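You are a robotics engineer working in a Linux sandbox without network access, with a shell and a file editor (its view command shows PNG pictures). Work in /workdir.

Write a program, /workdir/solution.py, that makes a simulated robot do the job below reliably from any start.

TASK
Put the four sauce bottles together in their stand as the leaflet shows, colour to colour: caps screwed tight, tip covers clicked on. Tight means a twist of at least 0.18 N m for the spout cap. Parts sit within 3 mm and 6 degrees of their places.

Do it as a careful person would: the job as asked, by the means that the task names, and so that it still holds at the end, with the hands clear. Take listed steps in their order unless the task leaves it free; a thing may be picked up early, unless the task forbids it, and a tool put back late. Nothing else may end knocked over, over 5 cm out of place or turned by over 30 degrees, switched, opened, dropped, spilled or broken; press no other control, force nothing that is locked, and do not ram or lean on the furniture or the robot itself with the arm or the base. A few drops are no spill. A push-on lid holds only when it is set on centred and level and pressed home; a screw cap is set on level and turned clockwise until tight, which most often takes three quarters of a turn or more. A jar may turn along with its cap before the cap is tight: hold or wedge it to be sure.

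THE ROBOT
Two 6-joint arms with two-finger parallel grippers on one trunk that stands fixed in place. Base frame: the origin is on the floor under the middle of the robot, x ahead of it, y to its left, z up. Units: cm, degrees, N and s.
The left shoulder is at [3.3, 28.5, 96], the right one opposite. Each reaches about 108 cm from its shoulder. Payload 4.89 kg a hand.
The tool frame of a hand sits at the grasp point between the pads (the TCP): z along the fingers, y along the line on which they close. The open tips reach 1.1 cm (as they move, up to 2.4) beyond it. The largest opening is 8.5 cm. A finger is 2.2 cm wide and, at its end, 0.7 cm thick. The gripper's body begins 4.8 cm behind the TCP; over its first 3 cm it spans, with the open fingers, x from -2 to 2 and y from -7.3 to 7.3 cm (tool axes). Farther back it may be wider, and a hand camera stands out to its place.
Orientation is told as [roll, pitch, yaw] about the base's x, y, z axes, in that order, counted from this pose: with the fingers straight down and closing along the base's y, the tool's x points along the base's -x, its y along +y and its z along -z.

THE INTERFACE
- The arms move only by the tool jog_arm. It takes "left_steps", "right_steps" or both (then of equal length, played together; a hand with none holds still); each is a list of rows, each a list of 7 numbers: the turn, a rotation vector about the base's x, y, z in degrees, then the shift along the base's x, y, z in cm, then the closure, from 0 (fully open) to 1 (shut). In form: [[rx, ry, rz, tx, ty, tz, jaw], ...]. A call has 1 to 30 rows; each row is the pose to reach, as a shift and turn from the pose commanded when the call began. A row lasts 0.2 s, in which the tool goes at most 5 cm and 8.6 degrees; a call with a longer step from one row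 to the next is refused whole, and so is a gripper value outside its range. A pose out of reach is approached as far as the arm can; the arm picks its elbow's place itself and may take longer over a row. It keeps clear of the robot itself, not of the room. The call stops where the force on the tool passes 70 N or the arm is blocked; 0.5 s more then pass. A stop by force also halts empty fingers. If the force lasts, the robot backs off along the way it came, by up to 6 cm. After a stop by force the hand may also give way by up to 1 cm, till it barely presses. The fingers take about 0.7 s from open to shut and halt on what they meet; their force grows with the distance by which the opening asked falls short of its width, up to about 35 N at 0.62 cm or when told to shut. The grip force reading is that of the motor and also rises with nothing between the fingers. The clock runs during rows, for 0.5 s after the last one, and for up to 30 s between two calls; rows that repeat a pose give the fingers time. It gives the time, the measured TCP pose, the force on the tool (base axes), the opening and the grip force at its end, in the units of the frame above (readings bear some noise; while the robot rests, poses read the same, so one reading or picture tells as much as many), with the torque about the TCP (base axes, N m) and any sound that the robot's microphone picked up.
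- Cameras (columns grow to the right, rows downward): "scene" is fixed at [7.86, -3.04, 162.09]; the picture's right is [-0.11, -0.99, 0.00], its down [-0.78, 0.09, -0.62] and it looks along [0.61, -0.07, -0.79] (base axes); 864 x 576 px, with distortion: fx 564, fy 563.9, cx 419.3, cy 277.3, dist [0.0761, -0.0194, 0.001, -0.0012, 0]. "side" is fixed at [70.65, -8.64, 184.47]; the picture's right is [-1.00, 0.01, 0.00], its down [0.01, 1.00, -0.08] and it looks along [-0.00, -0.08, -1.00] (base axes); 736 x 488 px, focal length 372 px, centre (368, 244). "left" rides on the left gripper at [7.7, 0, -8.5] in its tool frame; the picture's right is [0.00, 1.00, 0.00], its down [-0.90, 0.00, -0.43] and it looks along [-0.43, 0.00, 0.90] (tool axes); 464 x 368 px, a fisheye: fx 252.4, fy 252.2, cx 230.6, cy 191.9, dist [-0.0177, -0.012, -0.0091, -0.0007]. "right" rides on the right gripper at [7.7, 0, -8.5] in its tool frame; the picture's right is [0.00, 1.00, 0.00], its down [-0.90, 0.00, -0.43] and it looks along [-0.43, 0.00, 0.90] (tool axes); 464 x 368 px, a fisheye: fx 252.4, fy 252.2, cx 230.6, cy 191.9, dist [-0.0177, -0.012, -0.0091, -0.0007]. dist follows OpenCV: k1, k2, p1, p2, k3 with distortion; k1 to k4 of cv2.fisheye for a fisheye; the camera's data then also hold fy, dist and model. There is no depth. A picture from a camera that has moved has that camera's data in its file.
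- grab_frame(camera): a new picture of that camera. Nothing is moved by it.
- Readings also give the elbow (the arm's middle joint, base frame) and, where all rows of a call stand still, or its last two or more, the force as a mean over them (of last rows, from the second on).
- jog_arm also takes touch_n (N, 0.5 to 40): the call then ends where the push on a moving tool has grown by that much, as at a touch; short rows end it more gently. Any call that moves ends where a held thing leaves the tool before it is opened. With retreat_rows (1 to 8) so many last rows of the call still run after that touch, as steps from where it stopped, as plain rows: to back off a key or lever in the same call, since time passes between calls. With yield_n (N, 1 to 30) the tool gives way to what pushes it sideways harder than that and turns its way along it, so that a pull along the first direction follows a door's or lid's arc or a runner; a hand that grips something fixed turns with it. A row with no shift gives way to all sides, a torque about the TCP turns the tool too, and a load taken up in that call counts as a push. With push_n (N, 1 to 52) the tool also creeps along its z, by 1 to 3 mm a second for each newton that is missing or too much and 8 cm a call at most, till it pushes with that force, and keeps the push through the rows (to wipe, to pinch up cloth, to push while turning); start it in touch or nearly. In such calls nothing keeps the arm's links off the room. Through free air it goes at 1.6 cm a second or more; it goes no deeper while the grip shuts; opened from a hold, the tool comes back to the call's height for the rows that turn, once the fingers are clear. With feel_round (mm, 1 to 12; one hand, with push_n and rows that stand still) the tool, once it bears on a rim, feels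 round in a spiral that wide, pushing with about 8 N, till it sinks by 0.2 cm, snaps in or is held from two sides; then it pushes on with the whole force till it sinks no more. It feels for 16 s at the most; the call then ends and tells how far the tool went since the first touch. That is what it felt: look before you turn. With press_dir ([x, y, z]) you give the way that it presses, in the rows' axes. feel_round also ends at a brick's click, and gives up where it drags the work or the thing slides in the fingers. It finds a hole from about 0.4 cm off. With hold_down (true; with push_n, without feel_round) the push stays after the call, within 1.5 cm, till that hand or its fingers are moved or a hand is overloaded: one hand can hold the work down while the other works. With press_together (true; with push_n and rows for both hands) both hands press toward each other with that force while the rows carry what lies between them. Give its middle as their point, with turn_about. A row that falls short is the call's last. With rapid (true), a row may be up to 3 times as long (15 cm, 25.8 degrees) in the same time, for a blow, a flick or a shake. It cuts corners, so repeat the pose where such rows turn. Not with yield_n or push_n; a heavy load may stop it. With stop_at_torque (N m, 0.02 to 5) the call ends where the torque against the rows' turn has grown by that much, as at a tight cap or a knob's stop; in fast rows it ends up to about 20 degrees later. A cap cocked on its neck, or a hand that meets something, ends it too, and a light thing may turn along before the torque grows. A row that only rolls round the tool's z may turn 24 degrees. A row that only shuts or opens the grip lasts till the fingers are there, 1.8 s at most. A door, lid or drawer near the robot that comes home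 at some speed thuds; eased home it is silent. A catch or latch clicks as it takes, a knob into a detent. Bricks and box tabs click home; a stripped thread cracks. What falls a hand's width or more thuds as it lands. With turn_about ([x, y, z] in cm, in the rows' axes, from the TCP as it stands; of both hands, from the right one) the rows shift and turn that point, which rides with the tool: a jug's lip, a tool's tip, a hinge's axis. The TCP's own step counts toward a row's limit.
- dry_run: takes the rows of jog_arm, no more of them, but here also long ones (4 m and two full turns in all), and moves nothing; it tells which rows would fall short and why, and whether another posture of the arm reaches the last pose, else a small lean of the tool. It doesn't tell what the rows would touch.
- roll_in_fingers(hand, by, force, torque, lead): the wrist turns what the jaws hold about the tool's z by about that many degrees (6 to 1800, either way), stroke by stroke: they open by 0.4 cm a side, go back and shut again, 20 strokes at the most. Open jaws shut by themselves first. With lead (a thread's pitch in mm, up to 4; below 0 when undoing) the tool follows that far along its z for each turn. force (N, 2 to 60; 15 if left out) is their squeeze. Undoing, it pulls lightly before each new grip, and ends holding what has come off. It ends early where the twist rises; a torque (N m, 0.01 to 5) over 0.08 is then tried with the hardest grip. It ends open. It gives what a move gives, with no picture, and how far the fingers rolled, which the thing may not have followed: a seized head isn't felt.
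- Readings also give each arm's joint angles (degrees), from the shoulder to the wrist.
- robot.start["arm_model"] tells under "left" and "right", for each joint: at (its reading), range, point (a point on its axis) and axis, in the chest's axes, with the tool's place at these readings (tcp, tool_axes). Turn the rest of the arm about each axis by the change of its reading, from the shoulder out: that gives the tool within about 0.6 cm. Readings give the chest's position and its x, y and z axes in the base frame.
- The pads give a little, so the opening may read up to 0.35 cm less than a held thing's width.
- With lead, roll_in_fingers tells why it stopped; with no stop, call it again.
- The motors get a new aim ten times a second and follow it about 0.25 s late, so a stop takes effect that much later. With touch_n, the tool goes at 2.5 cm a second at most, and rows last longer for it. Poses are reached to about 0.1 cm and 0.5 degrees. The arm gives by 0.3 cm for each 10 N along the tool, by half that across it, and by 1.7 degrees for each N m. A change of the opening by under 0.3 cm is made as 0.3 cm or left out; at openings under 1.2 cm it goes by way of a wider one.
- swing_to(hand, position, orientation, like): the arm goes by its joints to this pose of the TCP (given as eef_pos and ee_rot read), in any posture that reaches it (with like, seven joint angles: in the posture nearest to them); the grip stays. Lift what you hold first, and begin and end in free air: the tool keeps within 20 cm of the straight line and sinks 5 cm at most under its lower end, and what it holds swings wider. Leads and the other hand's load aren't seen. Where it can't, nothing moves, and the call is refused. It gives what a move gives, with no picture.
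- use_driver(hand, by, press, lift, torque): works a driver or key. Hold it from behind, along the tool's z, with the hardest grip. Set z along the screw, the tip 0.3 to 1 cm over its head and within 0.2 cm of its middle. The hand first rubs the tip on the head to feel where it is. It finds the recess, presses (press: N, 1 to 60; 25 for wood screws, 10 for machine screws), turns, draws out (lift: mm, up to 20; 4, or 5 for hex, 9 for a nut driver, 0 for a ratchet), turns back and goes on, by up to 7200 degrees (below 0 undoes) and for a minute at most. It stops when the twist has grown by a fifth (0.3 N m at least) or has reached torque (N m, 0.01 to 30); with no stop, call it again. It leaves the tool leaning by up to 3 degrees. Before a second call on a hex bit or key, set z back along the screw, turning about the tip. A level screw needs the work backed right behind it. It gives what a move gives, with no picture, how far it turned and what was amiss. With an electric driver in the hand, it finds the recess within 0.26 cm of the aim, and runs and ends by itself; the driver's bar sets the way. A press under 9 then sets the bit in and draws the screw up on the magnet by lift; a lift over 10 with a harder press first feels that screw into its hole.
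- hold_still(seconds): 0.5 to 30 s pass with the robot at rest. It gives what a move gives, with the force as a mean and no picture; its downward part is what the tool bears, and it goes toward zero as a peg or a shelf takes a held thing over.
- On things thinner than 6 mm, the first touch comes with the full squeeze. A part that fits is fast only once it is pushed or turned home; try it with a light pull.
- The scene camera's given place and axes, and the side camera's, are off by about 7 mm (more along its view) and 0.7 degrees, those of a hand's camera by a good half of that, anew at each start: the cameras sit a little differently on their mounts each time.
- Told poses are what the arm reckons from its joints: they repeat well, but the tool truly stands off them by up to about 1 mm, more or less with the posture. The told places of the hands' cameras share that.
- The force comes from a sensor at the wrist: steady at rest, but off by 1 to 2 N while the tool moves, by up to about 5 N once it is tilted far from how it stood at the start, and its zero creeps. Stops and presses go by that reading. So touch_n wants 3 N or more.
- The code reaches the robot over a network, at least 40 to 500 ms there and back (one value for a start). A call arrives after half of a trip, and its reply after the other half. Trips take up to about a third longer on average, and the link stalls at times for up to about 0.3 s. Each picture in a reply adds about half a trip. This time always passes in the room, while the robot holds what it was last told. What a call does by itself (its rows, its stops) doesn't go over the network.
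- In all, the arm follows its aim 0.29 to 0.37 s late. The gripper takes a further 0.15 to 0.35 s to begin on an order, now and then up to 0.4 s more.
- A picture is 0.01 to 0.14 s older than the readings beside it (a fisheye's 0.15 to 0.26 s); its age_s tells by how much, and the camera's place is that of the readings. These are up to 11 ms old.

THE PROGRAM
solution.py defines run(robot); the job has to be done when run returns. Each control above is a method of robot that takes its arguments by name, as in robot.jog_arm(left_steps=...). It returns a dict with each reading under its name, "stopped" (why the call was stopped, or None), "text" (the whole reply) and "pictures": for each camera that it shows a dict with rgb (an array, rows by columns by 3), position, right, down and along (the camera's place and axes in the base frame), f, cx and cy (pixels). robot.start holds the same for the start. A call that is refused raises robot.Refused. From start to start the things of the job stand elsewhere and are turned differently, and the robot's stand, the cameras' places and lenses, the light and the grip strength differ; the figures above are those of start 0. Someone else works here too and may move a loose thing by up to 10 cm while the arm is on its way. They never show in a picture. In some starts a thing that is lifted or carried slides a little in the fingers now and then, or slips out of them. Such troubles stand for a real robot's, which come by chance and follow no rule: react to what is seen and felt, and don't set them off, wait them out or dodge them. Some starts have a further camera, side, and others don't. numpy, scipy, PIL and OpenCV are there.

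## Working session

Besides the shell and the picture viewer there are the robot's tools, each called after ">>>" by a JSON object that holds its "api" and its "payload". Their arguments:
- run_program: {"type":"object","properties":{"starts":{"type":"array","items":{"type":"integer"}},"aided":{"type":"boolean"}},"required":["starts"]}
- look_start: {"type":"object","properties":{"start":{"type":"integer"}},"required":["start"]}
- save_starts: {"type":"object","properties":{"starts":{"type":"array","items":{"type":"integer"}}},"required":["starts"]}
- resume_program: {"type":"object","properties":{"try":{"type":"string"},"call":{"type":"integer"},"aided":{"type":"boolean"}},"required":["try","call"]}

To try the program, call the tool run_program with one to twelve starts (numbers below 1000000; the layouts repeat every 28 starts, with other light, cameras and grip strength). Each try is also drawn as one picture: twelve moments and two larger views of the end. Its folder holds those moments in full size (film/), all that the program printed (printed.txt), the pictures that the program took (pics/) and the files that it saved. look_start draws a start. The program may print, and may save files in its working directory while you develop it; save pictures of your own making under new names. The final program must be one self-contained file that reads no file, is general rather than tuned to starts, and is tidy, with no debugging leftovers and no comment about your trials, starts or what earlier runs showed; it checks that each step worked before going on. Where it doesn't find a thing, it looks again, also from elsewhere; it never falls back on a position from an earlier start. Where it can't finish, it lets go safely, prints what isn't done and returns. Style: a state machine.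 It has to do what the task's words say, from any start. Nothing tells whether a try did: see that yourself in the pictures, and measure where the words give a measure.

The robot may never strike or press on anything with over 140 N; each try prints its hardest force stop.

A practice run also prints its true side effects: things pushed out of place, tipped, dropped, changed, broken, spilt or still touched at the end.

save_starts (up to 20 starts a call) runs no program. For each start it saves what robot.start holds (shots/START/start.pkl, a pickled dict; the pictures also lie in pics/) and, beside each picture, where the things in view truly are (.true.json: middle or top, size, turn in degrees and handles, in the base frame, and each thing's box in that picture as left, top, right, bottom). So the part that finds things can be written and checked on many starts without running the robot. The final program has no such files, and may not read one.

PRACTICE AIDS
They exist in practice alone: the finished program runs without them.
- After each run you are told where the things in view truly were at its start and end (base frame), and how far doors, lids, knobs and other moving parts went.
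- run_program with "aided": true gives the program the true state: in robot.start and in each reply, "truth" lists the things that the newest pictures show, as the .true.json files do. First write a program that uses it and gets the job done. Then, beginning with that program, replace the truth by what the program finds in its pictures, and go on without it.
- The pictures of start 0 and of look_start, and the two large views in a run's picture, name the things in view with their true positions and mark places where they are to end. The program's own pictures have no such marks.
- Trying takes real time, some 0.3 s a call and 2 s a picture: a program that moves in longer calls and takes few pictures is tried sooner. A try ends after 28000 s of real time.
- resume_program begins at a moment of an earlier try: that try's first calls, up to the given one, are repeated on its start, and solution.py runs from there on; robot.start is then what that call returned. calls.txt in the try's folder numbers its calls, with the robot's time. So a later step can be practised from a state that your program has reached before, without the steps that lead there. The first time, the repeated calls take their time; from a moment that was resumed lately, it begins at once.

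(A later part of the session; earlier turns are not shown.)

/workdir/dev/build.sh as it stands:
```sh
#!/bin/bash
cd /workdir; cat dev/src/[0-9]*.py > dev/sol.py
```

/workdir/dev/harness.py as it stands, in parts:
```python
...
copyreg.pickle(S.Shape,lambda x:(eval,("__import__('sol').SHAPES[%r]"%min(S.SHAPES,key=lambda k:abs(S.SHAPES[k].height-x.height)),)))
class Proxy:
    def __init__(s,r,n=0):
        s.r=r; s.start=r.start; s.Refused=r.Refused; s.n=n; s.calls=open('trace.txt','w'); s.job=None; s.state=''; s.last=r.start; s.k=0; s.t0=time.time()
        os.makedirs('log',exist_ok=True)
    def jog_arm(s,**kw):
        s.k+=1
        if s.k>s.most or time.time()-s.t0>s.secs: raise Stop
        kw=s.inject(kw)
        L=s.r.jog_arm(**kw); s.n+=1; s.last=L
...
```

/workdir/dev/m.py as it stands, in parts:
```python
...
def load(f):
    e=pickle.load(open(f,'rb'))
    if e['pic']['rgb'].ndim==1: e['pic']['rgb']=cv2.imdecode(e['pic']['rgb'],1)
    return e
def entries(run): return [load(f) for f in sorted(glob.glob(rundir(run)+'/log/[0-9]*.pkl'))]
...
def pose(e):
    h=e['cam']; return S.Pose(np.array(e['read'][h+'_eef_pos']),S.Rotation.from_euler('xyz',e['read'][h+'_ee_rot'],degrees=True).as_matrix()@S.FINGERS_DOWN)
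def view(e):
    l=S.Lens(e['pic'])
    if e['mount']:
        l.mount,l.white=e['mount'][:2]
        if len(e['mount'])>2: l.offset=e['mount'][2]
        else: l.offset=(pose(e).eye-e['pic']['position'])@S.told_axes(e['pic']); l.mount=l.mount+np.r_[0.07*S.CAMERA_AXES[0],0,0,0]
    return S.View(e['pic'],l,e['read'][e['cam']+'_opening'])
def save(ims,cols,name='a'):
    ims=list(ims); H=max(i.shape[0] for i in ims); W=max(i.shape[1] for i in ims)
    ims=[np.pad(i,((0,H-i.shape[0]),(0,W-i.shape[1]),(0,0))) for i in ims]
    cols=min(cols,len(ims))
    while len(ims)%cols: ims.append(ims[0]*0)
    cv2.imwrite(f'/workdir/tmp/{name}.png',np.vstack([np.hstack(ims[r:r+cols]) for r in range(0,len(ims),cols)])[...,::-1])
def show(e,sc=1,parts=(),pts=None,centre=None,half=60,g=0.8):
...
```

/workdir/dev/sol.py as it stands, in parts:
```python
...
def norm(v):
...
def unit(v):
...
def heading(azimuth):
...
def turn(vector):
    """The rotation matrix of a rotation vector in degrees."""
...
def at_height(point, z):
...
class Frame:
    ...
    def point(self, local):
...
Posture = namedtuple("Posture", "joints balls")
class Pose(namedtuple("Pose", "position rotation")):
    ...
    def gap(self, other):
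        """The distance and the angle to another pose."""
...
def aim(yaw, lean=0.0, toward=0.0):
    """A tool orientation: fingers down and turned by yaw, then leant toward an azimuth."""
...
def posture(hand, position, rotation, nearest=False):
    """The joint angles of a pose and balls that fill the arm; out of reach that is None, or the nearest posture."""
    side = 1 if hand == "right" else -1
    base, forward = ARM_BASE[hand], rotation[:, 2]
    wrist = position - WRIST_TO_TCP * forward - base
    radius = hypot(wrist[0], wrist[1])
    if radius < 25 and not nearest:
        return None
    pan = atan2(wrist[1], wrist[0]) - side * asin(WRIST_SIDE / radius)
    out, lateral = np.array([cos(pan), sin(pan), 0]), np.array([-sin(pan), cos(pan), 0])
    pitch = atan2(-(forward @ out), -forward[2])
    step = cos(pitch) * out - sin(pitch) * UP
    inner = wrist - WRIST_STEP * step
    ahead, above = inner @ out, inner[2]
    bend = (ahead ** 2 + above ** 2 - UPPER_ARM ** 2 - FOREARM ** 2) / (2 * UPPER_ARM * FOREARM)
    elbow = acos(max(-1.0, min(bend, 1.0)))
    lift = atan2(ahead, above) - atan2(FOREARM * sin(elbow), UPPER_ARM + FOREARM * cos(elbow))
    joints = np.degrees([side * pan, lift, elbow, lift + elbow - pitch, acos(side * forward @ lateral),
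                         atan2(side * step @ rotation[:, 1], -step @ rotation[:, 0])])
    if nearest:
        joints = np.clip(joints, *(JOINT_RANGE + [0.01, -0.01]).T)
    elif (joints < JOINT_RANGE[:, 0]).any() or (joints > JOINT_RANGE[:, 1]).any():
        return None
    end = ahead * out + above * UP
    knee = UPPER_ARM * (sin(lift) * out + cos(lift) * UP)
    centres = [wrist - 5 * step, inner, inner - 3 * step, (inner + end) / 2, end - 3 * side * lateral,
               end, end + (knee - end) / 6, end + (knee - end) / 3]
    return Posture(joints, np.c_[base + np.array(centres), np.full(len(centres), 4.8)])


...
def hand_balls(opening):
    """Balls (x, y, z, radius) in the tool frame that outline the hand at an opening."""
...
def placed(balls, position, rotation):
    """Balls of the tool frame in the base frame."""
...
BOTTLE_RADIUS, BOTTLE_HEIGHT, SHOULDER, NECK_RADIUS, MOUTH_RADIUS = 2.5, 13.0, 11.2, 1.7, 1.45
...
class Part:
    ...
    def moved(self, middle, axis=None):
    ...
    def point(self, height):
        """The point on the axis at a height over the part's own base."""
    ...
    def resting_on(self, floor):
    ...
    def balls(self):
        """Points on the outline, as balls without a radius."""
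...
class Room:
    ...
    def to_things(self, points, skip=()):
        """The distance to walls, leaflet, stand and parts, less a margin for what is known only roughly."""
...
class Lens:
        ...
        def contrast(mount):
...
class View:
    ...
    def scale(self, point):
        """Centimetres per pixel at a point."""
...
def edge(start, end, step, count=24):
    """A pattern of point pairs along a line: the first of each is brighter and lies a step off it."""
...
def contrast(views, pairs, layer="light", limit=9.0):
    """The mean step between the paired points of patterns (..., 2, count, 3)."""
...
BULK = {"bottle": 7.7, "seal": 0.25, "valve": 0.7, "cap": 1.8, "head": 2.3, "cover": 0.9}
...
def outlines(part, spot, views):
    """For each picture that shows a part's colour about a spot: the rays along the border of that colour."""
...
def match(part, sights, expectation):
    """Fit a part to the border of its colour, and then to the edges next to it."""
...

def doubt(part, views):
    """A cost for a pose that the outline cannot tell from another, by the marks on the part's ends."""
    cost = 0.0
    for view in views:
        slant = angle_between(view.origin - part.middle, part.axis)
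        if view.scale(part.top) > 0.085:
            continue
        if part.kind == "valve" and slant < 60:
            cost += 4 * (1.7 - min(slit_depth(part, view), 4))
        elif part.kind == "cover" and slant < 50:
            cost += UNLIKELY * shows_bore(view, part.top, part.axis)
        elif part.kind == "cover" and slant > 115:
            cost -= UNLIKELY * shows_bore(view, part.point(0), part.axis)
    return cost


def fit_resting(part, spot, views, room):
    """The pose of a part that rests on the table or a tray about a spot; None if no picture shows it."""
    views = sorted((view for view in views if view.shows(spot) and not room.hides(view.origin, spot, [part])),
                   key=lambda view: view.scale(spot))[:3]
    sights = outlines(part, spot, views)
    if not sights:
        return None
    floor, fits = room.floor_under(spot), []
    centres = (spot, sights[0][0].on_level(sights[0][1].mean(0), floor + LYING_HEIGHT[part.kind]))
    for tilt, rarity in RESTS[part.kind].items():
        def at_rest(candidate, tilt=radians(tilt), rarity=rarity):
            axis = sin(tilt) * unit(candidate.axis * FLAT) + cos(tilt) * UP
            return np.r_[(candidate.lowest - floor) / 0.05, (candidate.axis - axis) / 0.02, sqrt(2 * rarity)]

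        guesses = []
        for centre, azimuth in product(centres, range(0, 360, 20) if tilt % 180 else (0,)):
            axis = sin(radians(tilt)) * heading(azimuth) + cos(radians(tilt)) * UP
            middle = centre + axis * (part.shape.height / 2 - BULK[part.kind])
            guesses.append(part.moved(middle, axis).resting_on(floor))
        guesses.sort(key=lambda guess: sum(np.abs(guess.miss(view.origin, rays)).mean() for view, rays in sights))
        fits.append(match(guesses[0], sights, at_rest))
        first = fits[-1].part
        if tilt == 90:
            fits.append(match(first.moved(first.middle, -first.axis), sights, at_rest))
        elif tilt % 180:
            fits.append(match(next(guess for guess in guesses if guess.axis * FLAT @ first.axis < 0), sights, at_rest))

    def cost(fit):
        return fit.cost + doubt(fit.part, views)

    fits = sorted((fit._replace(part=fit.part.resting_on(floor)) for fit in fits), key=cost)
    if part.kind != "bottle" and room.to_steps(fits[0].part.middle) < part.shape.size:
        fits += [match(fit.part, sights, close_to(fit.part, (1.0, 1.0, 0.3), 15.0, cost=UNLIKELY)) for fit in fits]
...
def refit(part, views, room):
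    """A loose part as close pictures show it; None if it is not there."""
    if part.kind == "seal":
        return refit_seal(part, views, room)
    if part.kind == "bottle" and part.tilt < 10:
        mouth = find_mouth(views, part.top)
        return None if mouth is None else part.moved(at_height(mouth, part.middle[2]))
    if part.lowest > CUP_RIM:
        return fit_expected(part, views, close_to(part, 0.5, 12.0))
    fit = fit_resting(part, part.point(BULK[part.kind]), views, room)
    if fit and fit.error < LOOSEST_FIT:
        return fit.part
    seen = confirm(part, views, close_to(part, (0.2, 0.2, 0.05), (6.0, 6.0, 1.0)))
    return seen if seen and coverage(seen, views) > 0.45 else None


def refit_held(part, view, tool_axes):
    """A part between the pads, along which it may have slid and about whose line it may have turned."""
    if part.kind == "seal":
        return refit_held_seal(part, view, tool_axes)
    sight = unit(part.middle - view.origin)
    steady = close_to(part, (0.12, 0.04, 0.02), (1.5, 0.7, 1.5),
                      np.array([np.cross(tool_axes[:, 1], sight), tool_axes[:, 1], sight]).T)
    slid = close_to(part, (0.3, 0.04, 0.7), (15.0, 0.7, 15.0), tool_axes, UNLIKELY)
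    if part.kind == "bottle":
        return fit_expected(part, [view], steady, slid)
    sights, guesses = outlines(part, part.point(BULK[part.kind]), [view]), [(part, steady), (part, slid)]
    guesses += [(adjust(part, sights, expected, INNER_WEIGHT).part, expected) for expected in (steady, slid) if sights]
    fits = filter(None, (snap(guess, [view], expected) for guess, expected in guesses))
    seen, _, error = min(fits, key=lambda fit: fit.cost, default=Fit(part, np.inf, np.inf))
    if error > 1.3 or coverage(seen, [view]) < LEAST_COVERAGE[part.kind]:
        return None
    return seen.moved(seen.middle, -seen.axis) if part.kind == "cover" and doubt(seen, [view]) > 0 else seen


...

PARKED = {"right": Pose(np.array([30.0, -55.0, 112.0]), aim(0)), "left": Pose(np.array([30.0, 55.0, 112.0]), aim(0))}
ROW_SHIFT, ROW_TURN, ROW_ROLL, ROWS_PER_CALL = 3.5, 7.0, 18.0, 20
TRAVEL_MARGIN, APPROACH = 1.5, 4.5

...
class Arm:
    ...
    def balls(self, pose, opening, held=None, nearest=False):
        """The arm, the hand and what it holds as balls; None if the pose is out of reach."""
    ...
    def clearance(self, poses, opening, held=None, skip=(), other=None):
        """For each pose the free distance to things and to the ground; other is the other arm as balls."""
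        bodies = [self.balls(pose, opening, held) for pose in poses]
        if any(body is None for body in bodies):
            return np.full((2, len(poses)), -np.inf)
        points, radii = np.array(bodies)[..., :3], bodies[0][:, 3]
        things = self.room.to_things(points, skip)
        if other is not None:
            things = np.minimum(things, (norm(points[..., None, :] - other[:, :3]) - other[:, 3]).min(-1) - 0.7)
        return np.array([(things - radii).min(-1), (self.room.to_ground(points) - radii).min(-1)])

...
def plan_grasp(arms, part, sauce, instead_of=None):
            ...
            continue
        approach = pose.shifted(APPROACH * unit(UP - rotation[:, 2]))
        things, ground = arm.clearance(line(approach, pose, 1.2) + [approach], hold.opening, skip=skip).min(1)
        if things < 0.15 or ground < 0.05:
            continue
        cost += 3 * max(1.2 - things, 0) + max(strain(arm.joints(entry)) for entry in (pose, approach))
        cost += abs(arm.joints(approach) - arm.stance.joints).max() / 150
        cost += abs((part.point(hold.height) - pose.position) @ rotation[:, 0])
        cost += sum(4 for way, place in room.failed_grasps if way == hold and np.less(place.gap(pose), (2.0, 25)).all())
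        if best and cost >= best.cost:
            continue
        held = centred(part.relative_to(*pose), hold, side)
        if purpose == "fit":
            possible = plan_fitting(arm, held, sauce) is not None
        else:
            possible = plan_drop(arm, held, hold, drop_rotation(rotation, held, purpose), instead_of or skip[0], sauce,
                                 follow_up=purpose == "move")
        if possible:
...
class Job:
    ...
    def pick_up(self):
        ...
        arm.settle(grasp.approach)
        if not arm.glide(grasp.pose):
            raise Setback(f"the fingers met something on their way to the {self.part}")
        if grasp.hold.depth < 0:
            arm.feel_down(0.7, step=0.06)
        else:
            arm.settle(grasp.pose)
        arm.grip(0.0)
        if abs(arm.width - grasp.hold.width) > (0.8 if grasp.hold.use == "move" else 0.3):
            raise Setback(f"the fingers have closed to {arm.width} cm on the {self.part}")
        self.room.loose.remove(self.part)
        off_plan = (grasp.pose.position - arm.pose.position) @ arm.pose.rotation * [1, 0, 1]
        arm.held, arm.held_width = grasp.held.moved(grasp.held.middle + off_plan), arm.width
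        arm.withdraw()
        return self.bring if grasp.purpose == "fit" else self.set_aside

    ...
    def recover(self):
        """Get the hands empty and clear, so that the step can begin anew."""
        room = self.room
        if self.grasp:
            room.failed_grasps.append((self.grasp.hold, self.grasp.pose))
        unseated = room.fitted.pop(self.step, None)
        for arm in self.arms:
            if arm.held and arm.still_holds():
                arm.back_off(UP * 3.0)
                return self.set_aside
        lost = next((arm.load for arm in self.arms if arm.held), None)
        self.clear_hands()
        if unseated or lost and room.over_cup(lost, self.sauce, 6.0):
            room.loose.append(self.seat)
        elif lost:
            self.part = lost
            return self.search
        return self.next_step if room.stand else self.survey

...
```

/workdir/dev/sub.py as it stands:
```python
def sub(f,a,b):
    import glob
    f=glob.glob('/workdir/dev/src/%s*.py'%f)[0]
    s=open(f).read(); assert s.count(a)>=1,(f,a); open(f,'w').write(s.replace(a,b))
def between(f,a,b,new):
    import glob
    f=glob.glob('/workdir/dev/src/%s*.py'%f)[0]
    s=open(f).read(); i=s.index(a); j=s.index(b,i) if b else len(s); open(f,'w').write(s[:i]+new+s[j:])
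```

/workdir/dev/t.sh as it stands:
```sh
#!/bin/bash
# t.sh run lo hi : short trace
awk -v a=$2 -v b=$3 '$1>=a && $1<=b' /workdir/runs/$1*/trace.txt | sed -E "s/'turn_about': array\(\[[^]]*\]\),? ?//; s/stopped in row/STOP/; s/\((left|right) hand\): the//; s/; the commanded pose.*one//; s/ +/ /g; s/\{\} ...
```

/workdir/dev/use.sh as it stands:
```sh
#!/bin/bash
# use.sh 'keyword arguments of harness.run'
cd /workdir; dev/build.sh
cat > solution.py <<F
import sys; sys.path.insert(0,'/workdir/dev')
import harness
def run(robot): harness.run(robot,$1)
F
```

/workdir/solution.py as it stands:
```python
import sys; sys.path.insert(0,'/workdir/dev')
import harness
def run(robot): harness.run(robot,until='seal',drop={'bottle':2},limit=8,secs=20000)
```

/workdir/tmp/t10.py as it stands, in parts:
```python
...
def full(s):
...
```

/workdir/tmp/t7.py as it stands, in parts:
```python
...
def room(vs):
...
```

View /workdir/tmp/a.png

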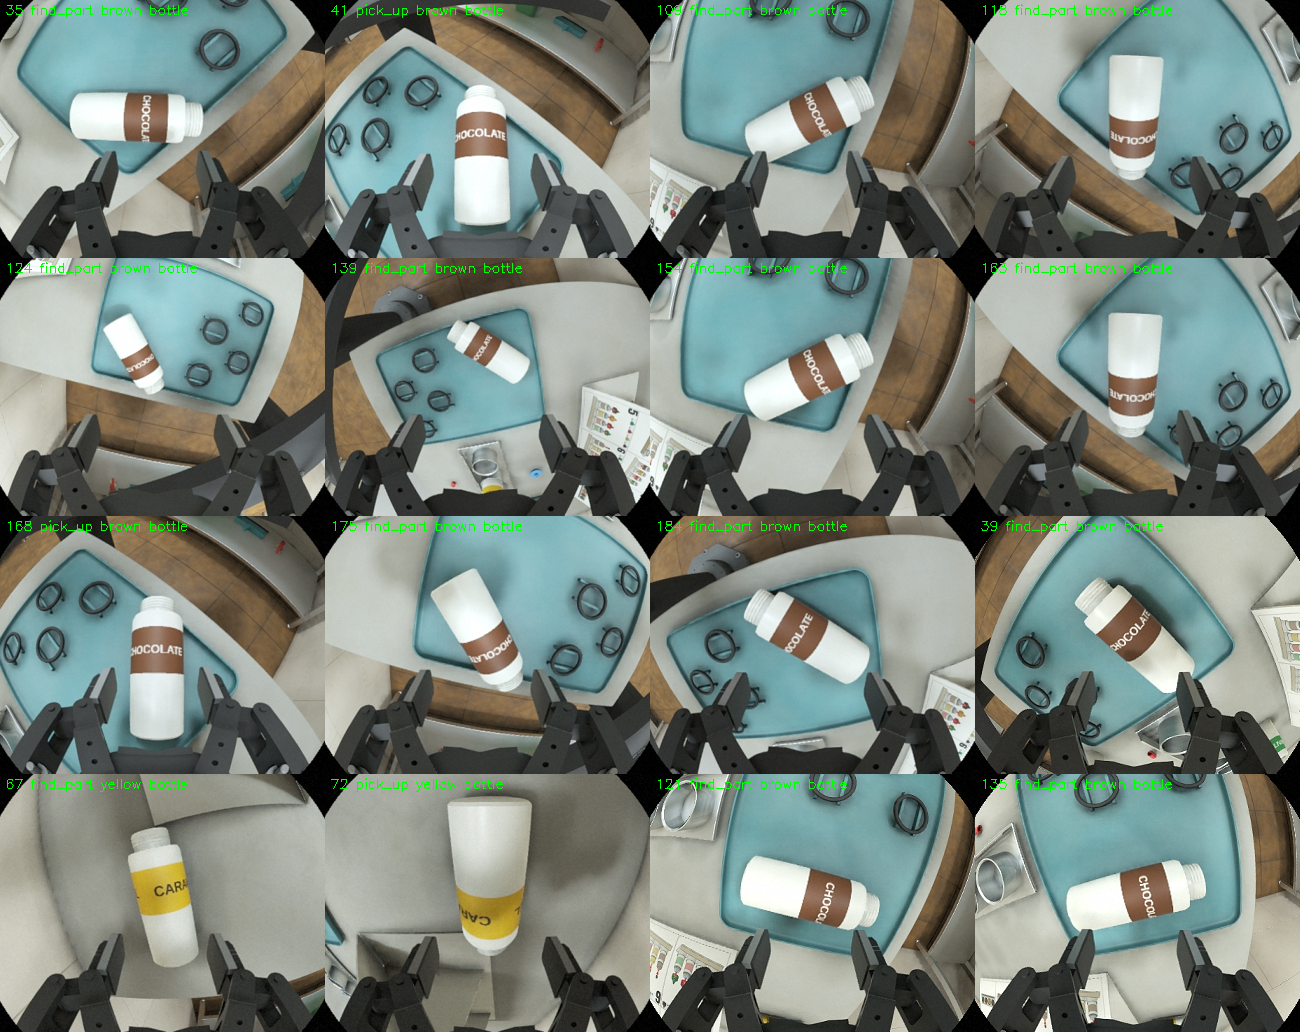

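```bash
cd /workdir/dev && cat > /tmp/e5.py <<'EOF'
from sub import *
sub('8_','> (0.8 if grasp.hold.use == "move" else 0.3):','> (0.3 if grasp.hold.use == "fit" else 0.8):')
sub('5_','''def doubt(part, views):''','''def foot_edges(bottle, view):
    """How clearly a picture shows the two sides of a bottle near its foot."""
    aside, foot = unit(np.cross(bottle.axis, bottle.middle - view.origin)), [bottle.point(0.5), bottle.point(3.7)]
    sides = np.array([edge(*(foot + BOTTLE_RADIUS * way), 0.3 * way) for way in (aside, -aside)])
    return np.abs(contrast([view], sides, limit=0.3)).sum()


def doubt(part, views):''')
sub('5_','''        if view.scale(part.top) > 0.085:
            continue
        if part.kind == "valve" and slant < 60:''','''        if part.kind == "bottle":
            cost -= 40 * foot_edges(part, view)
        elif view.scale(part.top) > 0.085:
            continue
        elif part.kind == "valve" and slant < 60:''')
sub('1_','''    return Posture(joints, np.c_[base + np.array(centres), np.full(len(centres), 4.8)])
''','''    upper = [15 * side * lateral + knee * share for share in (0, 0.25, 0.5, 0.75, 1)]
    return Posture(joints, np.c_[base + np.array(centres + upper), [4.8] * len(centres) + [8.0] * len(upper)])
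''')
sub('6_','''ROW_SHIFT, ROW_TURN,''','''PARKED_ARMS = {hand: posture(hand, *pose).balls for hand, pose in PARKED.items()}
ROW_SHIFT, ROW_TURN,''') if 0 else None
sub('6_','''aim(0))}
ROW_SHIFT''','''aim(0))}
PARKED_ARMS = {hand: posture(hand, *pose).balls for hand, pose in PARKED.items()}
ROW_SHIFT''')
sub('6_','''        things = self.room.to_things(points, skip)
        if other is not None:
            things = np.minimum(things, (norm(points[..., None, :] - other[:, :3]) - other[:, 3]).min(-1) - 0.7)
''','''        other = PARKED_ARMS[self.other.hand] if other is None else other
        things = np.minimum(self.room.to_things(points, skip),
                            (norm(points[..., None, :] - other[:, :3]) - other[:, 3]).min(-1) - 0.7)
''')
sub('6_','"""For each pose the free distance to things and to the ground; other is the other arm as balls."""','"""For each pose the free distance to things and to the ground; other is the other arm unless it is parked."""')
sub('8_','room.failed_grasps.append((self.grasp.hold, self.grasp.pose))','room.failed_grasps.append(self.grasp)')
sub('7_','''        cost += sum(4 for way, place in room.failed_grasps if way == hold and np.less(place.gap(pose), (2.0, 25)).all())
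''','''        cost += sum(3 * (failed.hold == hold) + 2 * (failed.arm is arm) for failed in room.failed_grasps
                    if np.less(failed.pose.gap(pose), (4.0, 25)).all())
''')
s=open('harness.py').read()
s=s.replace("class Proxy:","copyreg.pickle(S.Arm,lambda a:(str,(a.hand,)))\nclass Proxy:")
open('harness.py','w').write(s)
EOF
./py /tmp/e5.py; ./build.sh; cat > /tmp/c24.py <<'EOF'
from m import *
D=pickle.load(open('/workdir/tmp/lying.pkl','rb'))
for R,e,t in D:
    v=view(e); room=e['room']; p=[q for q in room.loose if q.kind=='bottle' and q.colour==e['sauce']][0]; a=S.refit(p,[v],room)
    if a is None: print(R[-2:],e['n'],None); continue
    c=a.point(7.7); b=a.moved(c+(c-a.middle),-a.axis)
    print(R[-2:],e['n'],'%.2f'%S.norm(a.middle-t['centre']),'%.2f %.2f'%(S.foot_edges(a,v),S.foot_edges(b,v)),end=' | ')
P=S.Pose(np.array([42.59, 23.95, 85.09]),S.Rotation.from_euler('xyz',[-5.4,-40.7,4.9],degrees=True).as_matrix()@S.FINGERS_DOWN)
Q=S.Pose(np.array([41.65, 24.32, 83.41]),S.Rotation.from_euler('xyz',[21.0, -30.2, -43.4],degrees=True).as_matrix()@S.FINGERS_DOWN)
for P in(P,Q):
  B=np.vstack([S.posture('right',*P).balls,S.placed(S.hand_balls(7.4),*P)]); O=S.PARKED_ARMS['left']
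  print((S.norm(B[:,None,:3]-O[:,:3])-B[:,3:]-O[:,3]).min())
EOF
./py /tmp/c24.py
```

```text
72 35 None
72 38 0.24 0.52 0.10 | 72 41 0.25 0.60 0.11 | 72 106 0.20 0.58 0.09 | 72 109 2.27 0.15 0.60 | 72 115 0.18 0.60 0.10 | 72 118 2.22 0.11 0.51 | 72 120 5.24 0.03 0.00 | 72 124 None
72 127 None
72 139 None
72 142 4.16 0.30 0.12 | 72 154 2.28 0.16 0.60 | 72 157 0.20 0.47 0.01 | 72 163 2.21 0.12 0.59 | 72 166 2.28 0.10 0.60 | 72 168 0.21 0.60 0.10 | 72 172 0.18 0.60 0.10 | 72 175 2.23 0.17 0.56 | 72 181 2.23 0.23 0.60 | 72 184 0.24 0.60 0.08 | 73 36 0.18 0.60 0.05 | 73 39 0.21 0.58 0.08 | 73 41 0.09 0.60 0.24 | 73 67 0.25 0.60 0.21 | 73 70 0.29 0.57 0.12 | 73 72 0.37 0.60 0.32 | 73 118 0.16 0.59 0.07 | 73 121 0.16 0.60 0.03 | 73 124 0.20 0.50 0.04 | 73 135 0.18 0.54 0.06 | 73 138 0.20 0.60 0.06 | 73 140 1.86 0.60 0.20 | 73 151 2.24 0.11 0.21 | 73 154 0.25 0.60 0.16 | 73 156 0.17 0.60 0.06 | 73 164 0.35 0.60 0.06 | 73 167 0.26 0.60 0.13 | 73 171 0.61 0.17 0.11 | -1.8201692560814262
-1.3176800258385502
```

```bash
cd /workdir/dev && cat > /tmp/e6.py <<'EOF'
from sub import *
sub('5_','''            fits.append(match(first.moved(first.middle, -first.axis), sights, at_rest))
''','''            flipped = first.moved(2 * first.point(BULK[part.kind]) - first.middle, -first.axis)
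            fits.append(match(flipped, sights, at_rest))
''')
sub('1_','[8.0] * len(upper)','[7.0] * len(upper)')
EOF
./py /tmp/e6.py; ./build.sh; ./py /tmp/c24.py; (./py lay.py $(seq 28 41) > /tmp/l1.txt &  ./py lay.py $(seq 42 55) > /tmp/l2.txt; wait); cat /tmp/l1.txt /tmp/l2.txt | cut -c1-260 | head -60
```

```text
72 35 None
72 38 0.24 0.52 0.10 | 72 41 0.25 0.60 0.11 | 72 106 0.21 0.58 0.09 | 72 109 0.16 0.60 0.14 | 72 115 0.18 0.60 0.10 | 72 118 0.18 0.51 0.12 | 72 120 5.24 0.03 0.00 | 72 124 None
72 127 None
72 139 None
72 142 4.16 0.30 0.12 | 72 154 0.16 0.60 0.16 | 72 157 0.20 0.47 0.01 | 72 163 0.19 0.59 0.12 | 72 166 0.16 0.60 0.10 | 72 168 0.21 0.60 0.10 | 72 172 0.18 0.60 0.10 | 72 175 0.18 0.56 0.17 | 72 181 0.16 0.60 0.23 | 72 184 0.24 0.60 0.08 | 73 36 0.18 0.60 0.05 | 73 39 0.21 0.58 0.08 | 73 41 0.09 0.60 0.24 | 73 67 0.25 0.60 0.21 | 73 70 0.19 0.57 0.13 | 73 72 0.37 0.60 0.32 | 73 118 0.16 0.59 0.07 | 73 121 0.14 0.60 0.03 | 73 124 0.20 0.50 0.04 | 73 135 0.18 0.54 0.06 | 73 138 0.20 0.60 0.06 | 73 140 1.86 0.60 0.20 | 73 151 2.48 0.05 0.02 | 73 154 0.26 0.60 0.16 | 73 156 0.17 0.60 0.06 | 73 164 0.35 0.60 0.06 | 73 167 0.26 0.60 0.13 | 73 171 0.61 0.17 0.11 | -0.8201692560814262
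-0.31768002583855015
28 truth 16 missing [] trays 2 []
     
29 truth 16 missing [] trays 2 ['spout cap [88.6, 14.4, 73.7] tilt 121: d=1.6 tilt 90']
     ycover 87/90: rmove4(0,c29) rfit0(45,c4) | rcover 77/90: rmove1(8,c23) rfit0(45,c4)
30 truth 16 missing [] trays 2 []
     
31 truth 16 missing [] trays 2 ['drip valve [77.3, -40.4, 73.3] tilt 17: d=0.4 tilt 0', 'neck seal [43.7, 1.8, 73.6] tilt 0: d=0.9 tilt 0']
     ycap 106/90: rmove2(37,c29) rraise0(38,c10) rfit0(0,c1) | rcover 99/90: rmove1(23,c24) rfit0(45,c4)
32 truth 16 missing [] trays 2 []
     
33 truth 16 missing [] trays 2 []
     gcover 73/90: rmove1(0,c23) rfit0(45,c4)
34 truth 16 missing [] trays 2 ['spout cap [99.4, -54.8, 74.2] tilt 90: d=0.8 tilt 121']
     
35 truth 16 missing [] trays 2 []
     
36 truth 16 missing [] trays 2 []
     
37 truth 16 missing [] trays 2 []
     ycover 103/90: rmove1(45,c25) rfit0(45,c4)
38 truth 16 missing [] trays 2 []
     ycover 71/90: rmove2(0,c25) rfit0(45,c4) | rcover 86/90: rmove4(0,c29) rfit0(45,c4)
39 truth 16 missing [] trays 2 ['spout cap [80.8, -38.2, 74.1] tilt 102: d=0.2 tilt 92']
     bcover 88/90: rmove1(23,c24) rfit0(45,c4)
40 truth 16 missing [] trays 2 []
     
41 truth 16 missing [] trays 2 []
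     bcover 83/90: rmove4(0,c29) rfit0(45,c4) | gcover 103/90: rmove2(45,c27) rfit0(45,c4)
42 truth 16 missing [] trays 2 ['drip valve [86.0, 6.1, 73.0] tilt 0: d=0.4 tilt 143', 'drip valve [83.3, -39.4, 73.3] tilt 17: d=0.5 tilt 1']
     bvalve 93/143: rmove1(8,c23) rraise1(46,c18) rfit0(0,c1) | bcover 98/90: rmove3(23,c28) rfit0(45,c4)
43 truth 16 missing [] trays 2 []
     gcover 105/90: rmove1(45,c25) rfit0(45,c4)
44 truth 16 missing [] trays 2 []
     
45 truth 16 missing [] trays 2 []
     
46 truth 16 missing [] trays 2 []
     gcover 97/90: rmove1(23,c24) rfit0(45,c4)
47 truth 16 missing [] trays 2 []
     
48 truth 16 missing [] trays 2 []
     
49 truth 16 missing [] trays 2 []
     
50 truth 16 missing [] trays 2 []
     
51 truth 16 missing [] trays 2 []
     bcap 88/121: rmove2(30,c27) rraise0(57,c16) rfit0(0,c1)
52 truth 16 missing [] trays 2 []
     
53 truth 16 missing [] trays 2 []
     
54 truth 16 missing [] trays 2 ['drip valve [73.8, -12.3, 73.0] tilt 0: d=1.4 tilt 0']
     
55 truth 16 missing [] trays 2 []
     
```

```bash
cd /workdir/dev && cat > /tmp/c25.py <<'EOF'
from m import *
D=pickle.load(open('/workdir/tmp/lying.pkl','rb')); ims=[]
for R,e,t in D:
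    if (R[-2:],e['n']) not in (('72',120),('72',142),('73',140),('73',151),('72',35),('72',139)): continue
    v=view(e); room=e['room']; p=[q for q in room.loose if q.kind=='bottle' and q.colour==e['sauce']][0]; a=S.refit(p,[v],room)
    s=S.outlines(p,p.point(7.7),[v]); f=S.fit_resting(p,p.point(7.7),[v],room); print(e['n'],p.middle,p.axis,f and (f.part.middle,f.part.axis,f.cost,f.error))
    ims.append(show(e,0.9,[],pts=s and v.origin+s[0][1]*10 if s else None))
save(ims,3)
EOF
./py /tmp/c25.py
```

```text
35 [44.7  23.51 75.19] [ 1.   -0.09  0.01] (array([45.32, 21.62, 75.2 ]), array([0.22, 0.98, 0.02]), np.float64(69.12826253698415), np.float64(2.5271178869187305))
120 [44.52 23.42 75.16] [ 1.   -0.05 -0.01] (array([45.37, 20.18, 79.14]), array([ 0.  , -0.02,  1.  ]), np.float64(10.682692074412854), np.float64(0.4378977449781683))
139 [46.51 22.37 79.1 ] [0. 0. 1.] (array([46.97, 23.24, 75.11]), array([-1.  ,  0.04,  0.  ]), np.float64(12.044792783599684), np.float64(0.562904993163117))
142 [46.51 22.37 79.1 ] [0. 0. 1.] (array([45.87, 24.21, 75.12]), array([-0.26, -0.96, -0.  ]), np.float64(49.9281405390163), np.float64(1.9784378501974826))
140 [50.33 20.11 75.15] [ 0.71 -0.7   0.01] (array([50.59, 19.82, 75.18]), array([ 0.73, -0.69,  0.01]), np.float64(12.50191066375401), np.float64(0.5007968223968106))
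151 [75.91 39.67 74.75] [-0.69  0.72  0.04] (array([76.99, 41.67, 74.61]), array([-0.73, -0.68,  0.02]), np.float64(52.294167894891636), np.float64(1.7800206092157456))
```

View /workdir/tmp/a.png

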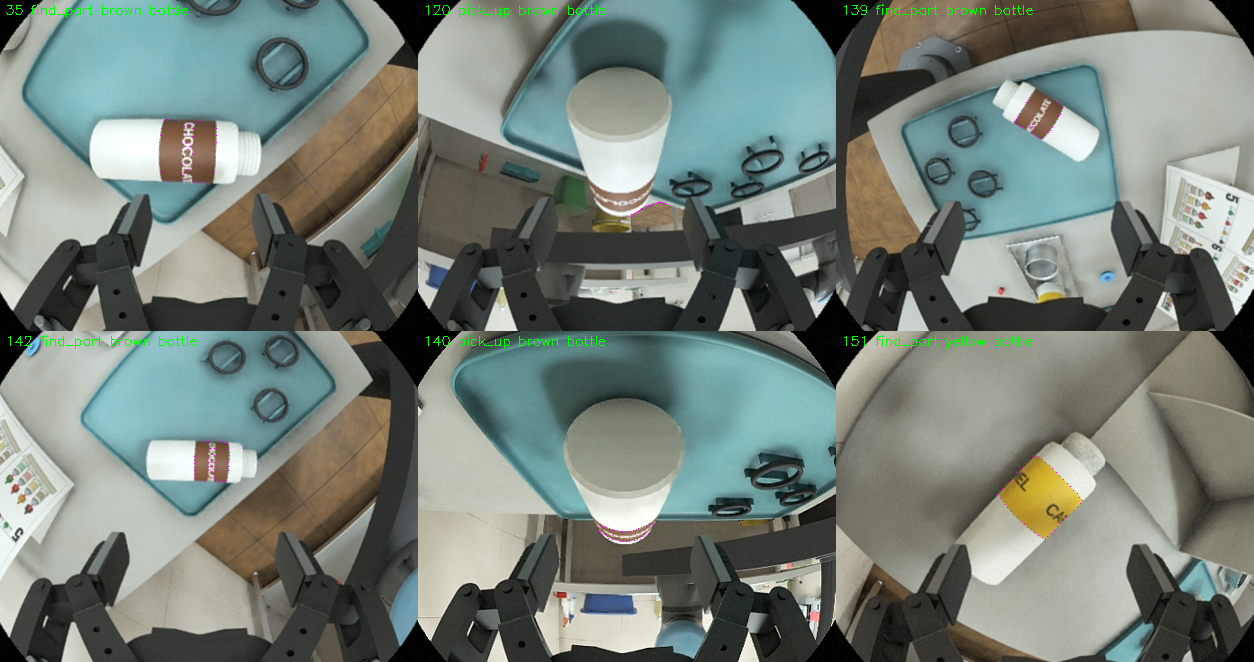

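```bash
cd /workdir/dev && cat > /tmp/e7.py <<'EOF'
from sub import *
sub('5_','''            flipped = first.moved(2 * first.point(BULK[part.kind]) - first.middle, -first.axis)
            fits.append(match(flipped, sights, at_rest))
''','''            for angle in (90, 180, 270) if part.kind == "bottle" else (180,):
                fits.append(match(laid(first.point(BULK[part.kind]), turn(UP * angle) @ first.axis), sights, at_rest))
''')
sub('5_','''        guesses = []
        for centre, azimuth in product(centres, range(0, 360, 20) if tilt % 180 else (0,)):
            axis = sin(radians(tilt)) * heading(azimuth) + cos(radians(tilt)) * UP
            middle = centre + axis * (part.shape.height / 2 - BULK[part.kind])
            guesses.append(part.moved(middle, axis).resting_on(floor))
''','''        guesses = [laid(centre, sin(radians(tilt)) * heading(azimuth) + cos(radians(tilt)) * UP)
                   for centre, azimuth in product(centres, range(0, 360, 20) if tilt % 180 else (0,))]
''')
sub('5_','''    for tilt, rarity in RESTS[part.kind].items():
''','''
    def laid(centre, axis):
        return part.moved(centre + axis * (part.shape.height / 2 - BULK[part.kind]), axis).resting_on(floor)

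    for tilt, rarity in RESTS[part.kind].items():
''')
sub('5_','''        return None if mouth is None else part.moved(at_height(mouth, part.middle[2]))
''','''        if mouth is not None:
            return part.moved(at_height(mouth, part.middle[2]))
''')
EOF
./py /tmp/e7.py; ./use.sh "until='seal',drop={'bottle':2},limit=8,secs=20000"; ./py /tmp/c24.py | tr '|' '\n' | awk '$3>0.5 || $3=="None"' | tr '\n' '|'
```

```text
72 35 None| 72 120 5.24 0.03 0.00 | 72 142 4.16 0.30 0.12 | 73 140 1.86 0.60 0.20 | 73 171 0.61 0.17 0.11 |
```

>>> {"api": "run_program", "payload": {"starts": [72,73], "aided": true}}

```text
start 72: the program ran to its end; ended at 311 s after 146 calls; force stops 0; side effects: none; picture: runs/047_start72/film.png
truly, at the start (base frame, cm): bottle stand middle [66.0, -7.0, 74.4], turned -45.0 degrees; chocolate bottle middle [46.9, 17.7, 79.1], turned -45.0 degrees; neck seal middle [38.0, 16.0, 73.6], turned -45.0 degrees; drip valve middle [75.4, 0.8, 73.0], turned -55.0 degrees; caramel bottle middle [66.7, 7.9, 78.5], turned -42.0 degrees; neck seal middle [44.4, 9.6, 73.6], turned -45.0 degrees; drip valve middle [86.5, -26.0, 73.6], turned -44.0 degrees; berry bottle middle [57.6, -22.4, 78.5], turned -48.0 degrees; neck seal middle [36.6, 8.2, 73.6], turned -45.0 degrees; drip valve middle [65.7, -32.6, 73.0], turned -126.0 degrees; mint bottle middle [49.0, -9.5, 78.5], turned 130.0 degrees; neck seal middle [43.7, 1.8, 73.6], turned -45.0 degrees; drip valve middle [106.0, -29.3, 73.0], turned -169.0 degrees; spout cap middle [95.1, -17.0, 75.3], turned -44.0 degrees; tip cover middle [74.8, -42.1, 72.7], turned -179.0 degrees; spout cap middle [92.0, -47.4, 74.2], turned -106.0 degrees
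truly, at the end (base frame, cm): bottle stand middle [66.0, -7.0, 74.4], turned -45.0 degrees; chocolate bottle middle [58.9, 1.2, 79.5], turned -15.0 degrees; neck seal middle [38.0, 16.2, 73.6], turned -43.0 degrees; drip valve middle [75.4, 0.8, 73.0], turned -55.0 degrees; caramel bottle middle [64.0, -3.9, 79.5], turned -103.0 degrees; neck seal middle [44.0, 10.1, 73.6], turned -42.0 degrees; drip valve middle [86.5, -26.0, 73.6], turned -44.0 degrees; berry bottle middle [68.9, -9.0, 79.5], turned -109.0 degrees; neck seal middle [36.6, 8.2, 73.6], turned -45.0 degrees; drip valve middle [65.7, -32.6, 73.0], turned -126.0 degrees; mint bottle middle [74.0, -13.9, 79.5], turned 69.0 degrees; neck seal middle [43.7, 1.8, 73.6], turned -45.0 degrees; drip valve middle [106.0, -29.3, 73.0], turned -169.0 degrees; spout cap middle [95.1, -17.0, 75.3], turned -44.0 degrees; tip cover middle [74.8, -42.1, 72.7], turned -179.0 degrees; spout cap middle [92.0, -47.4, 74.2], turned -106.0 degrees
[20] brown bottle t=36.2
    20 [46.9  17.82 79.1 ] tilt 0 az 0 right fit 0 lean 0
    injected drop 28 bottle
    28 bring ['heard: thud'] None
Setback in bring: the brown bottle has slipped.
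    29 search
    33 [44.7  23.05 75.19] tilt 91 az -165 right raise 1 lean 45
Setback in pick_up: the brown bottle has moved.
[43] yellow bottle t=101.1
    43 [66.69  7.93 78.5 ] tilt 0 az 0 right fit 0 lean 0
    injected drop 55 bottle
[65] red bottle t=145.0
    65 [ 57.58 -22.35  78.5 ] tilt 0 az 0 right fit 0 lean 0
[85] green bottle t=183.3
    85 [49.04 -9.43 78.5 ] tilt 0 az 0 right fit 0 lean 0
[105] brown bottle t=220.8
    105 [44.66 23.03 75.18] tilt 91 az -164 right raise 1 lean 53
    124 [47.6  19.92 79.1 ] tilt 0 az 0 right fit 0 lean 0
[146] brown seal t=310.7
stopped by harness
calls 146 t 310.7 cpu 22 setbacks 2

start 73: the program ran to its end; ended at 500 s after 205 calls; force stops 0; side effects: none; picture: runs/047_start73/film.png
truly, at the start (base frame, cm): bottle stand middle [65.4, -5.9, 74.4], turned -45.0 degrees; chocolate bottle middle [46.9, 17.7, 79.1], turned -45.0 degrees; neck seal middle [38.0, 16.0, 73.6], turned -45.0 degrees; drip valve middle [65.5, -21.1, 73.0], turned -163.0 degrees; caramel bottle middle [57.8, 36.4, 78.5], turned 93.0 degrees; neck seal middle [44.4, 9.6, 73.6], turned -45.0 degrees; drip valve middle [86.5, -27.5, 73.6], turned -45.0 degrees; berry bottle middle [42.6, -10.0, 78.5], turned -136.0 degrees; neck seal middle [36.6, 8.2, 73.6], turned -45.0 degrees; drip valve middle [51.5, -19.4, 73.0], turned -90.0 degrees; mint bottle middle [80.7, -3.4, 78.5], turned -2.0 degrees; neck seal middle [43.7, 1.8, 73.6], turned -45.0 degrees; drip valve middle [64.7, -31.6, 73.0], turned 85.0 degrees; spout cap middle [105.0, -33.7, 73.7], turned -161.0 degrees; tip cover middle [69.0, -34.4, 72.7], turned 77.0 degrees; spout cap middle [76.7, -41.1, 74.2], turned -19.0 degrees
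truly, at the end (base frame, cm): bottle stand middle [65.4, -5.9, 74.4], turned -45.0 degrees; chocolate bottle middle [46.9, 19.2, 75.1], turned 85.0 degrees; neck seal middle [37.5, 16.4, 73.6], turned -48.0 degrees; drip valve middle [65.5, -21.1, 73.0], turned -163.0 degrees; caramel bottle middle [63.3, -2.8, 79.5], turned 94.0 degrees; neck seal middle [43.9, 9.9, 73.6], turned -55.0 degrees; drip valve middle [86.5, -27.5, 73.6], turned -45.0 degrees; berry bottle middle [68.4, -7.8, 79.5], turned 160.0 degrees; neck seal middle [36.6, 8.2, 73.6], turned -45.0 degrees; drip valve middle [51.5, -19.4, 73.0], turned -90.0 degrees; mint bottle middle [73.5, -12.9, 79.5], turned -77.0 degrees; neck seal middle [43.7, 1.8, 73.6], turned -45.0 degrees; drip valve middle [64.7, -31.6, 73.0], turned 85.0 degrees; spout cap middle [105.0, -33.7, 73.7], turned -161.0 degrees; tip cover middle [69.0, -34.4, 72.7], turned 77.0 degrees; spout cap middle [76.7, -41.1, 74.2], turned -19.0 degrees
[20] brown bottle t=37.4
    20 [46.97 17.68 79.1 ] tilt 0 az 0 right fit 0 lean 0
    injected drop 28 bottle
    28 bring ['heard: thud'] None
Setback in bring: the brown bottle has slipped.
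    29 search
    33 [47.09 19.17 75.18] tilt 91 az 175 right raise 1 lean 38
Setback in pick_up: the right arm has no free way.
[40] yellow bottle t=96.3
    40 [57.8  36.42 78.5 ] tilt 0 az 0 left fit 0 lean 0
    injected drop 54 bottle
    54 bring ['heard: thud'] None
Setback in bring: the yellow bottle has slipped.
    55 search
    59 [64.4  30.17 74.53] tilt 90 az -8 right move 1 lean 23
    80 [66.91  9.84 74.6 ] tilt 91 az -87 right raise 1 lean 40
    97 [67.23  9.91 78.5 ] tilt 0 az 0 right fit 0 lean 0
[117] red bottle t=296.8
    117 [ 42.68 -10.06  78.5 ] tilt 0 az 0 right fit 0 lean 0
[137] green bottle t=336.4
    137 [80.69 -3.5  78.5 ] tilt 0 az 0 right fit 0 lean 0
[157] brown bottle t=375.6
    157 [47.08 19.2  75.16] tilt 91 az 176 right raise 1 lean 38
Setback in pick_up: the right arm has no free way.
[165] brown bottle t=397.2
    165 [47.05 19.17 75.15] tilt 91 az 176 right raise 2 lean 38
Setback in pick_up: the right arm has no free way.
[172] brown bottle t=414.8
    172 [47.08 19.19 75.14] tilt 91 az 175 right raise 2 lean 38
Setback in pick_up: the brown bottle has moved.
[181] brown bottle t=436.1
    181 [47.08 19.24 75.13] tilt 90 az 175 right raise 1 lean 61
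Setback in pick_up: the right arm did not get to its place.
[191] brown bottle t=461.7
    191 [46.95 19.26 75.16] tilt 89 az 175 left raise 1 lean 38
Setback in pick_up: the brown bottle has moved.
stopped by harness
calls 205 t 500.0 cpu 43 setbacks 8
```

```bash
cd /workdir/dev && ./t.sh 047_start73 186 190 230; cat > /tmp/c25.py <<'EOF'
from m import *
ims=[]
for R in ('047_start72','047_start73'):
  for e in entries(R):
    if e['state']!='pick_up' or e['part'].tilt<10: continue
    v=view(e); room=e['room']; p=[q for q in room.loose if q.kind=='bottle' and q.colour==e['sauce']][0]; a=S.refit(p,[v],room)
    s=S.outlines(p,p.point(7.7),[v]); f=S.fit_resting(p,p.point(7.7),[v],room); print(e['n'],p.middle,p.axis,f and (f.part.middle,f.part.axis,round(f.error,2)),round(S.foot_edges(p,v),2))
    ims.append(show(e,0.9,[p]))
save(ims,3)
EOF
./py /tmp/c25.py; sed -n 1,25p lay.py | cut -c1-220
```

```text
186 find_part picture right
187 pick_up r 20 [-37.41 -54.36 68.98 -7.46 -8.09 3.28 0.13] -> [37.3, 12.29, 86.34] [-28.2, 57.0, 151.6] F [-2.2, 1.6, -1.4] T [-0.07, -0.31, -0.28] w 7.44 t 454.2
188 pick_up r 9 [ 0.1 0.2 -0.28 3.91 6.95 -6.89 0.13] -> [37.2, 12.42, 80.89] [-28.2, 57.0, 151.0] F [-2.5, 1.6, -0.8] T [-0.08, -0.26, -0.28] w 7.44 t 455.7
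189 pick_up r 14 [ 0.1 0.2 0.32 4.01 6.82 -1.44 0.13] -> [35.67, 13.52, 80.59] [-28.3, 56.3, 151.5] F [-1.9, 1.1, -0.9] T [-0.05, -0.24, -0.21] w 7.44 t 458.3
190 recover r 3 [0. 0. 0. 0. 0. 0. 0.] -> [35.65, 13.51, 80.71] [-28.3, 56.3, 151.5] F [-2.2, 1.5, -0.6] T [-0.07, -0.23, -0.26] w 8.53 t 460.1
41 [44.7  23.05 75.19] [-0.97 -0.26 -0.02] (array([42.29, 22.35, 75.14]), array([ 0.97,  0.26, -0.01]), np.float64(0.19)) 0.3
114 [44.66 23.03 75.18] [-0.96 -0.27 -0.02] (array([44.48, 23.  , 75.22]), array([-0.96, -0.27,  0.02]), np.float64(1.0)) 0.59
70 [64.4  30.17 74.53] [ 0.99 -0.13 -0.01] (array([64.31, 30.21, 74.59]), array([ 0.99, -0.12, -0.02]), np.float64(0.67)) 0.6
88 [66.91  9.84 74.6 ] [ 0.06 -1.   -0.02] (array([67.  ,  9.78, 74.54]), array([ 0.05, -1.  , -0.01]), np.float64(0.79)) 0.6
179 [47.08 19.19 75.14] [-1.    0.08 -0.01] (array([44.75, 19.41, 75.14]), array([ 1.  , -0.08, -0.01]), np.float64(0.37)) 0.44
203 [46.95 19.26 75.16] [-1.    0.08  0.01] (array([44.35, 19.44, 75.18]), array([ 1.  , -0.09, -0.02]), np.float64(0.39)) 0.23
"lay.py [-s] starts: survey from logged pictures (-s: redo), check against truth, plan every part"
from m import *
import time
from collections import Counter
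NAMES={'bottle':'bottle','seal':'neck seal','valve':'drip valve','cap':'spout cap','cover':'tip cover'}
class L:
    def __init__(s): s.reply={}; [s.set(h,S.PARKED[h],8.53) for h in S.HANDS]
    def set(s,h,pose,w): s.reply.update({h+'_eef_pos':pose.position,h+'_ee_rot':S.Rotation.from_matrix(pose.rotation@S.FINGERS_DOWN).as_euler('xyz',degrees=True),h+'_opening':w})
def survey_views(s):
    if s<38:
        sys.path.insert(0,'/workdir/tmp'); import t7
        vs,T,O=t7.views(s); return vs,T
    E=[pickle.load(open(f,'rb')) for f in sorted(glob.glob(f'/workdir/runs/03[12]_start{s}/log/[0-9]*.pkl'))]
    vs=[]
    for h in('left','right'):
        P=[e['pic'] for e in E if e['cam']==h]; l=S.Lens(P[0]); l.calibrate(P,[pose(e) for e in E if e['cam']==h]); vs+=[S.View(p,l,8.53) for p in P]
    T={(t['name'],tuple(t['centre'])):t for e in E for t in e['truth'] or []}
    return vs,list(T.values())
def room_of(s,redo=False):
    f=f'/workdir/tmp/lay{s}.pkl'
    if os.path.exists(f) and not redo: return pickle.load(open(f,'rb'))
    vs,T=survey_views(s); room=S.Room(); found=S.find_stand(vs)
    room.table,room.table_width=S.find_table(vs,found[0]); room.leaflet=S.find_leaflet(vs,room.table,room.table_width)
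    room.trays=S.find_trays(vs,room); room.stand,room.order=found
    for kind in S.SEATS:
```

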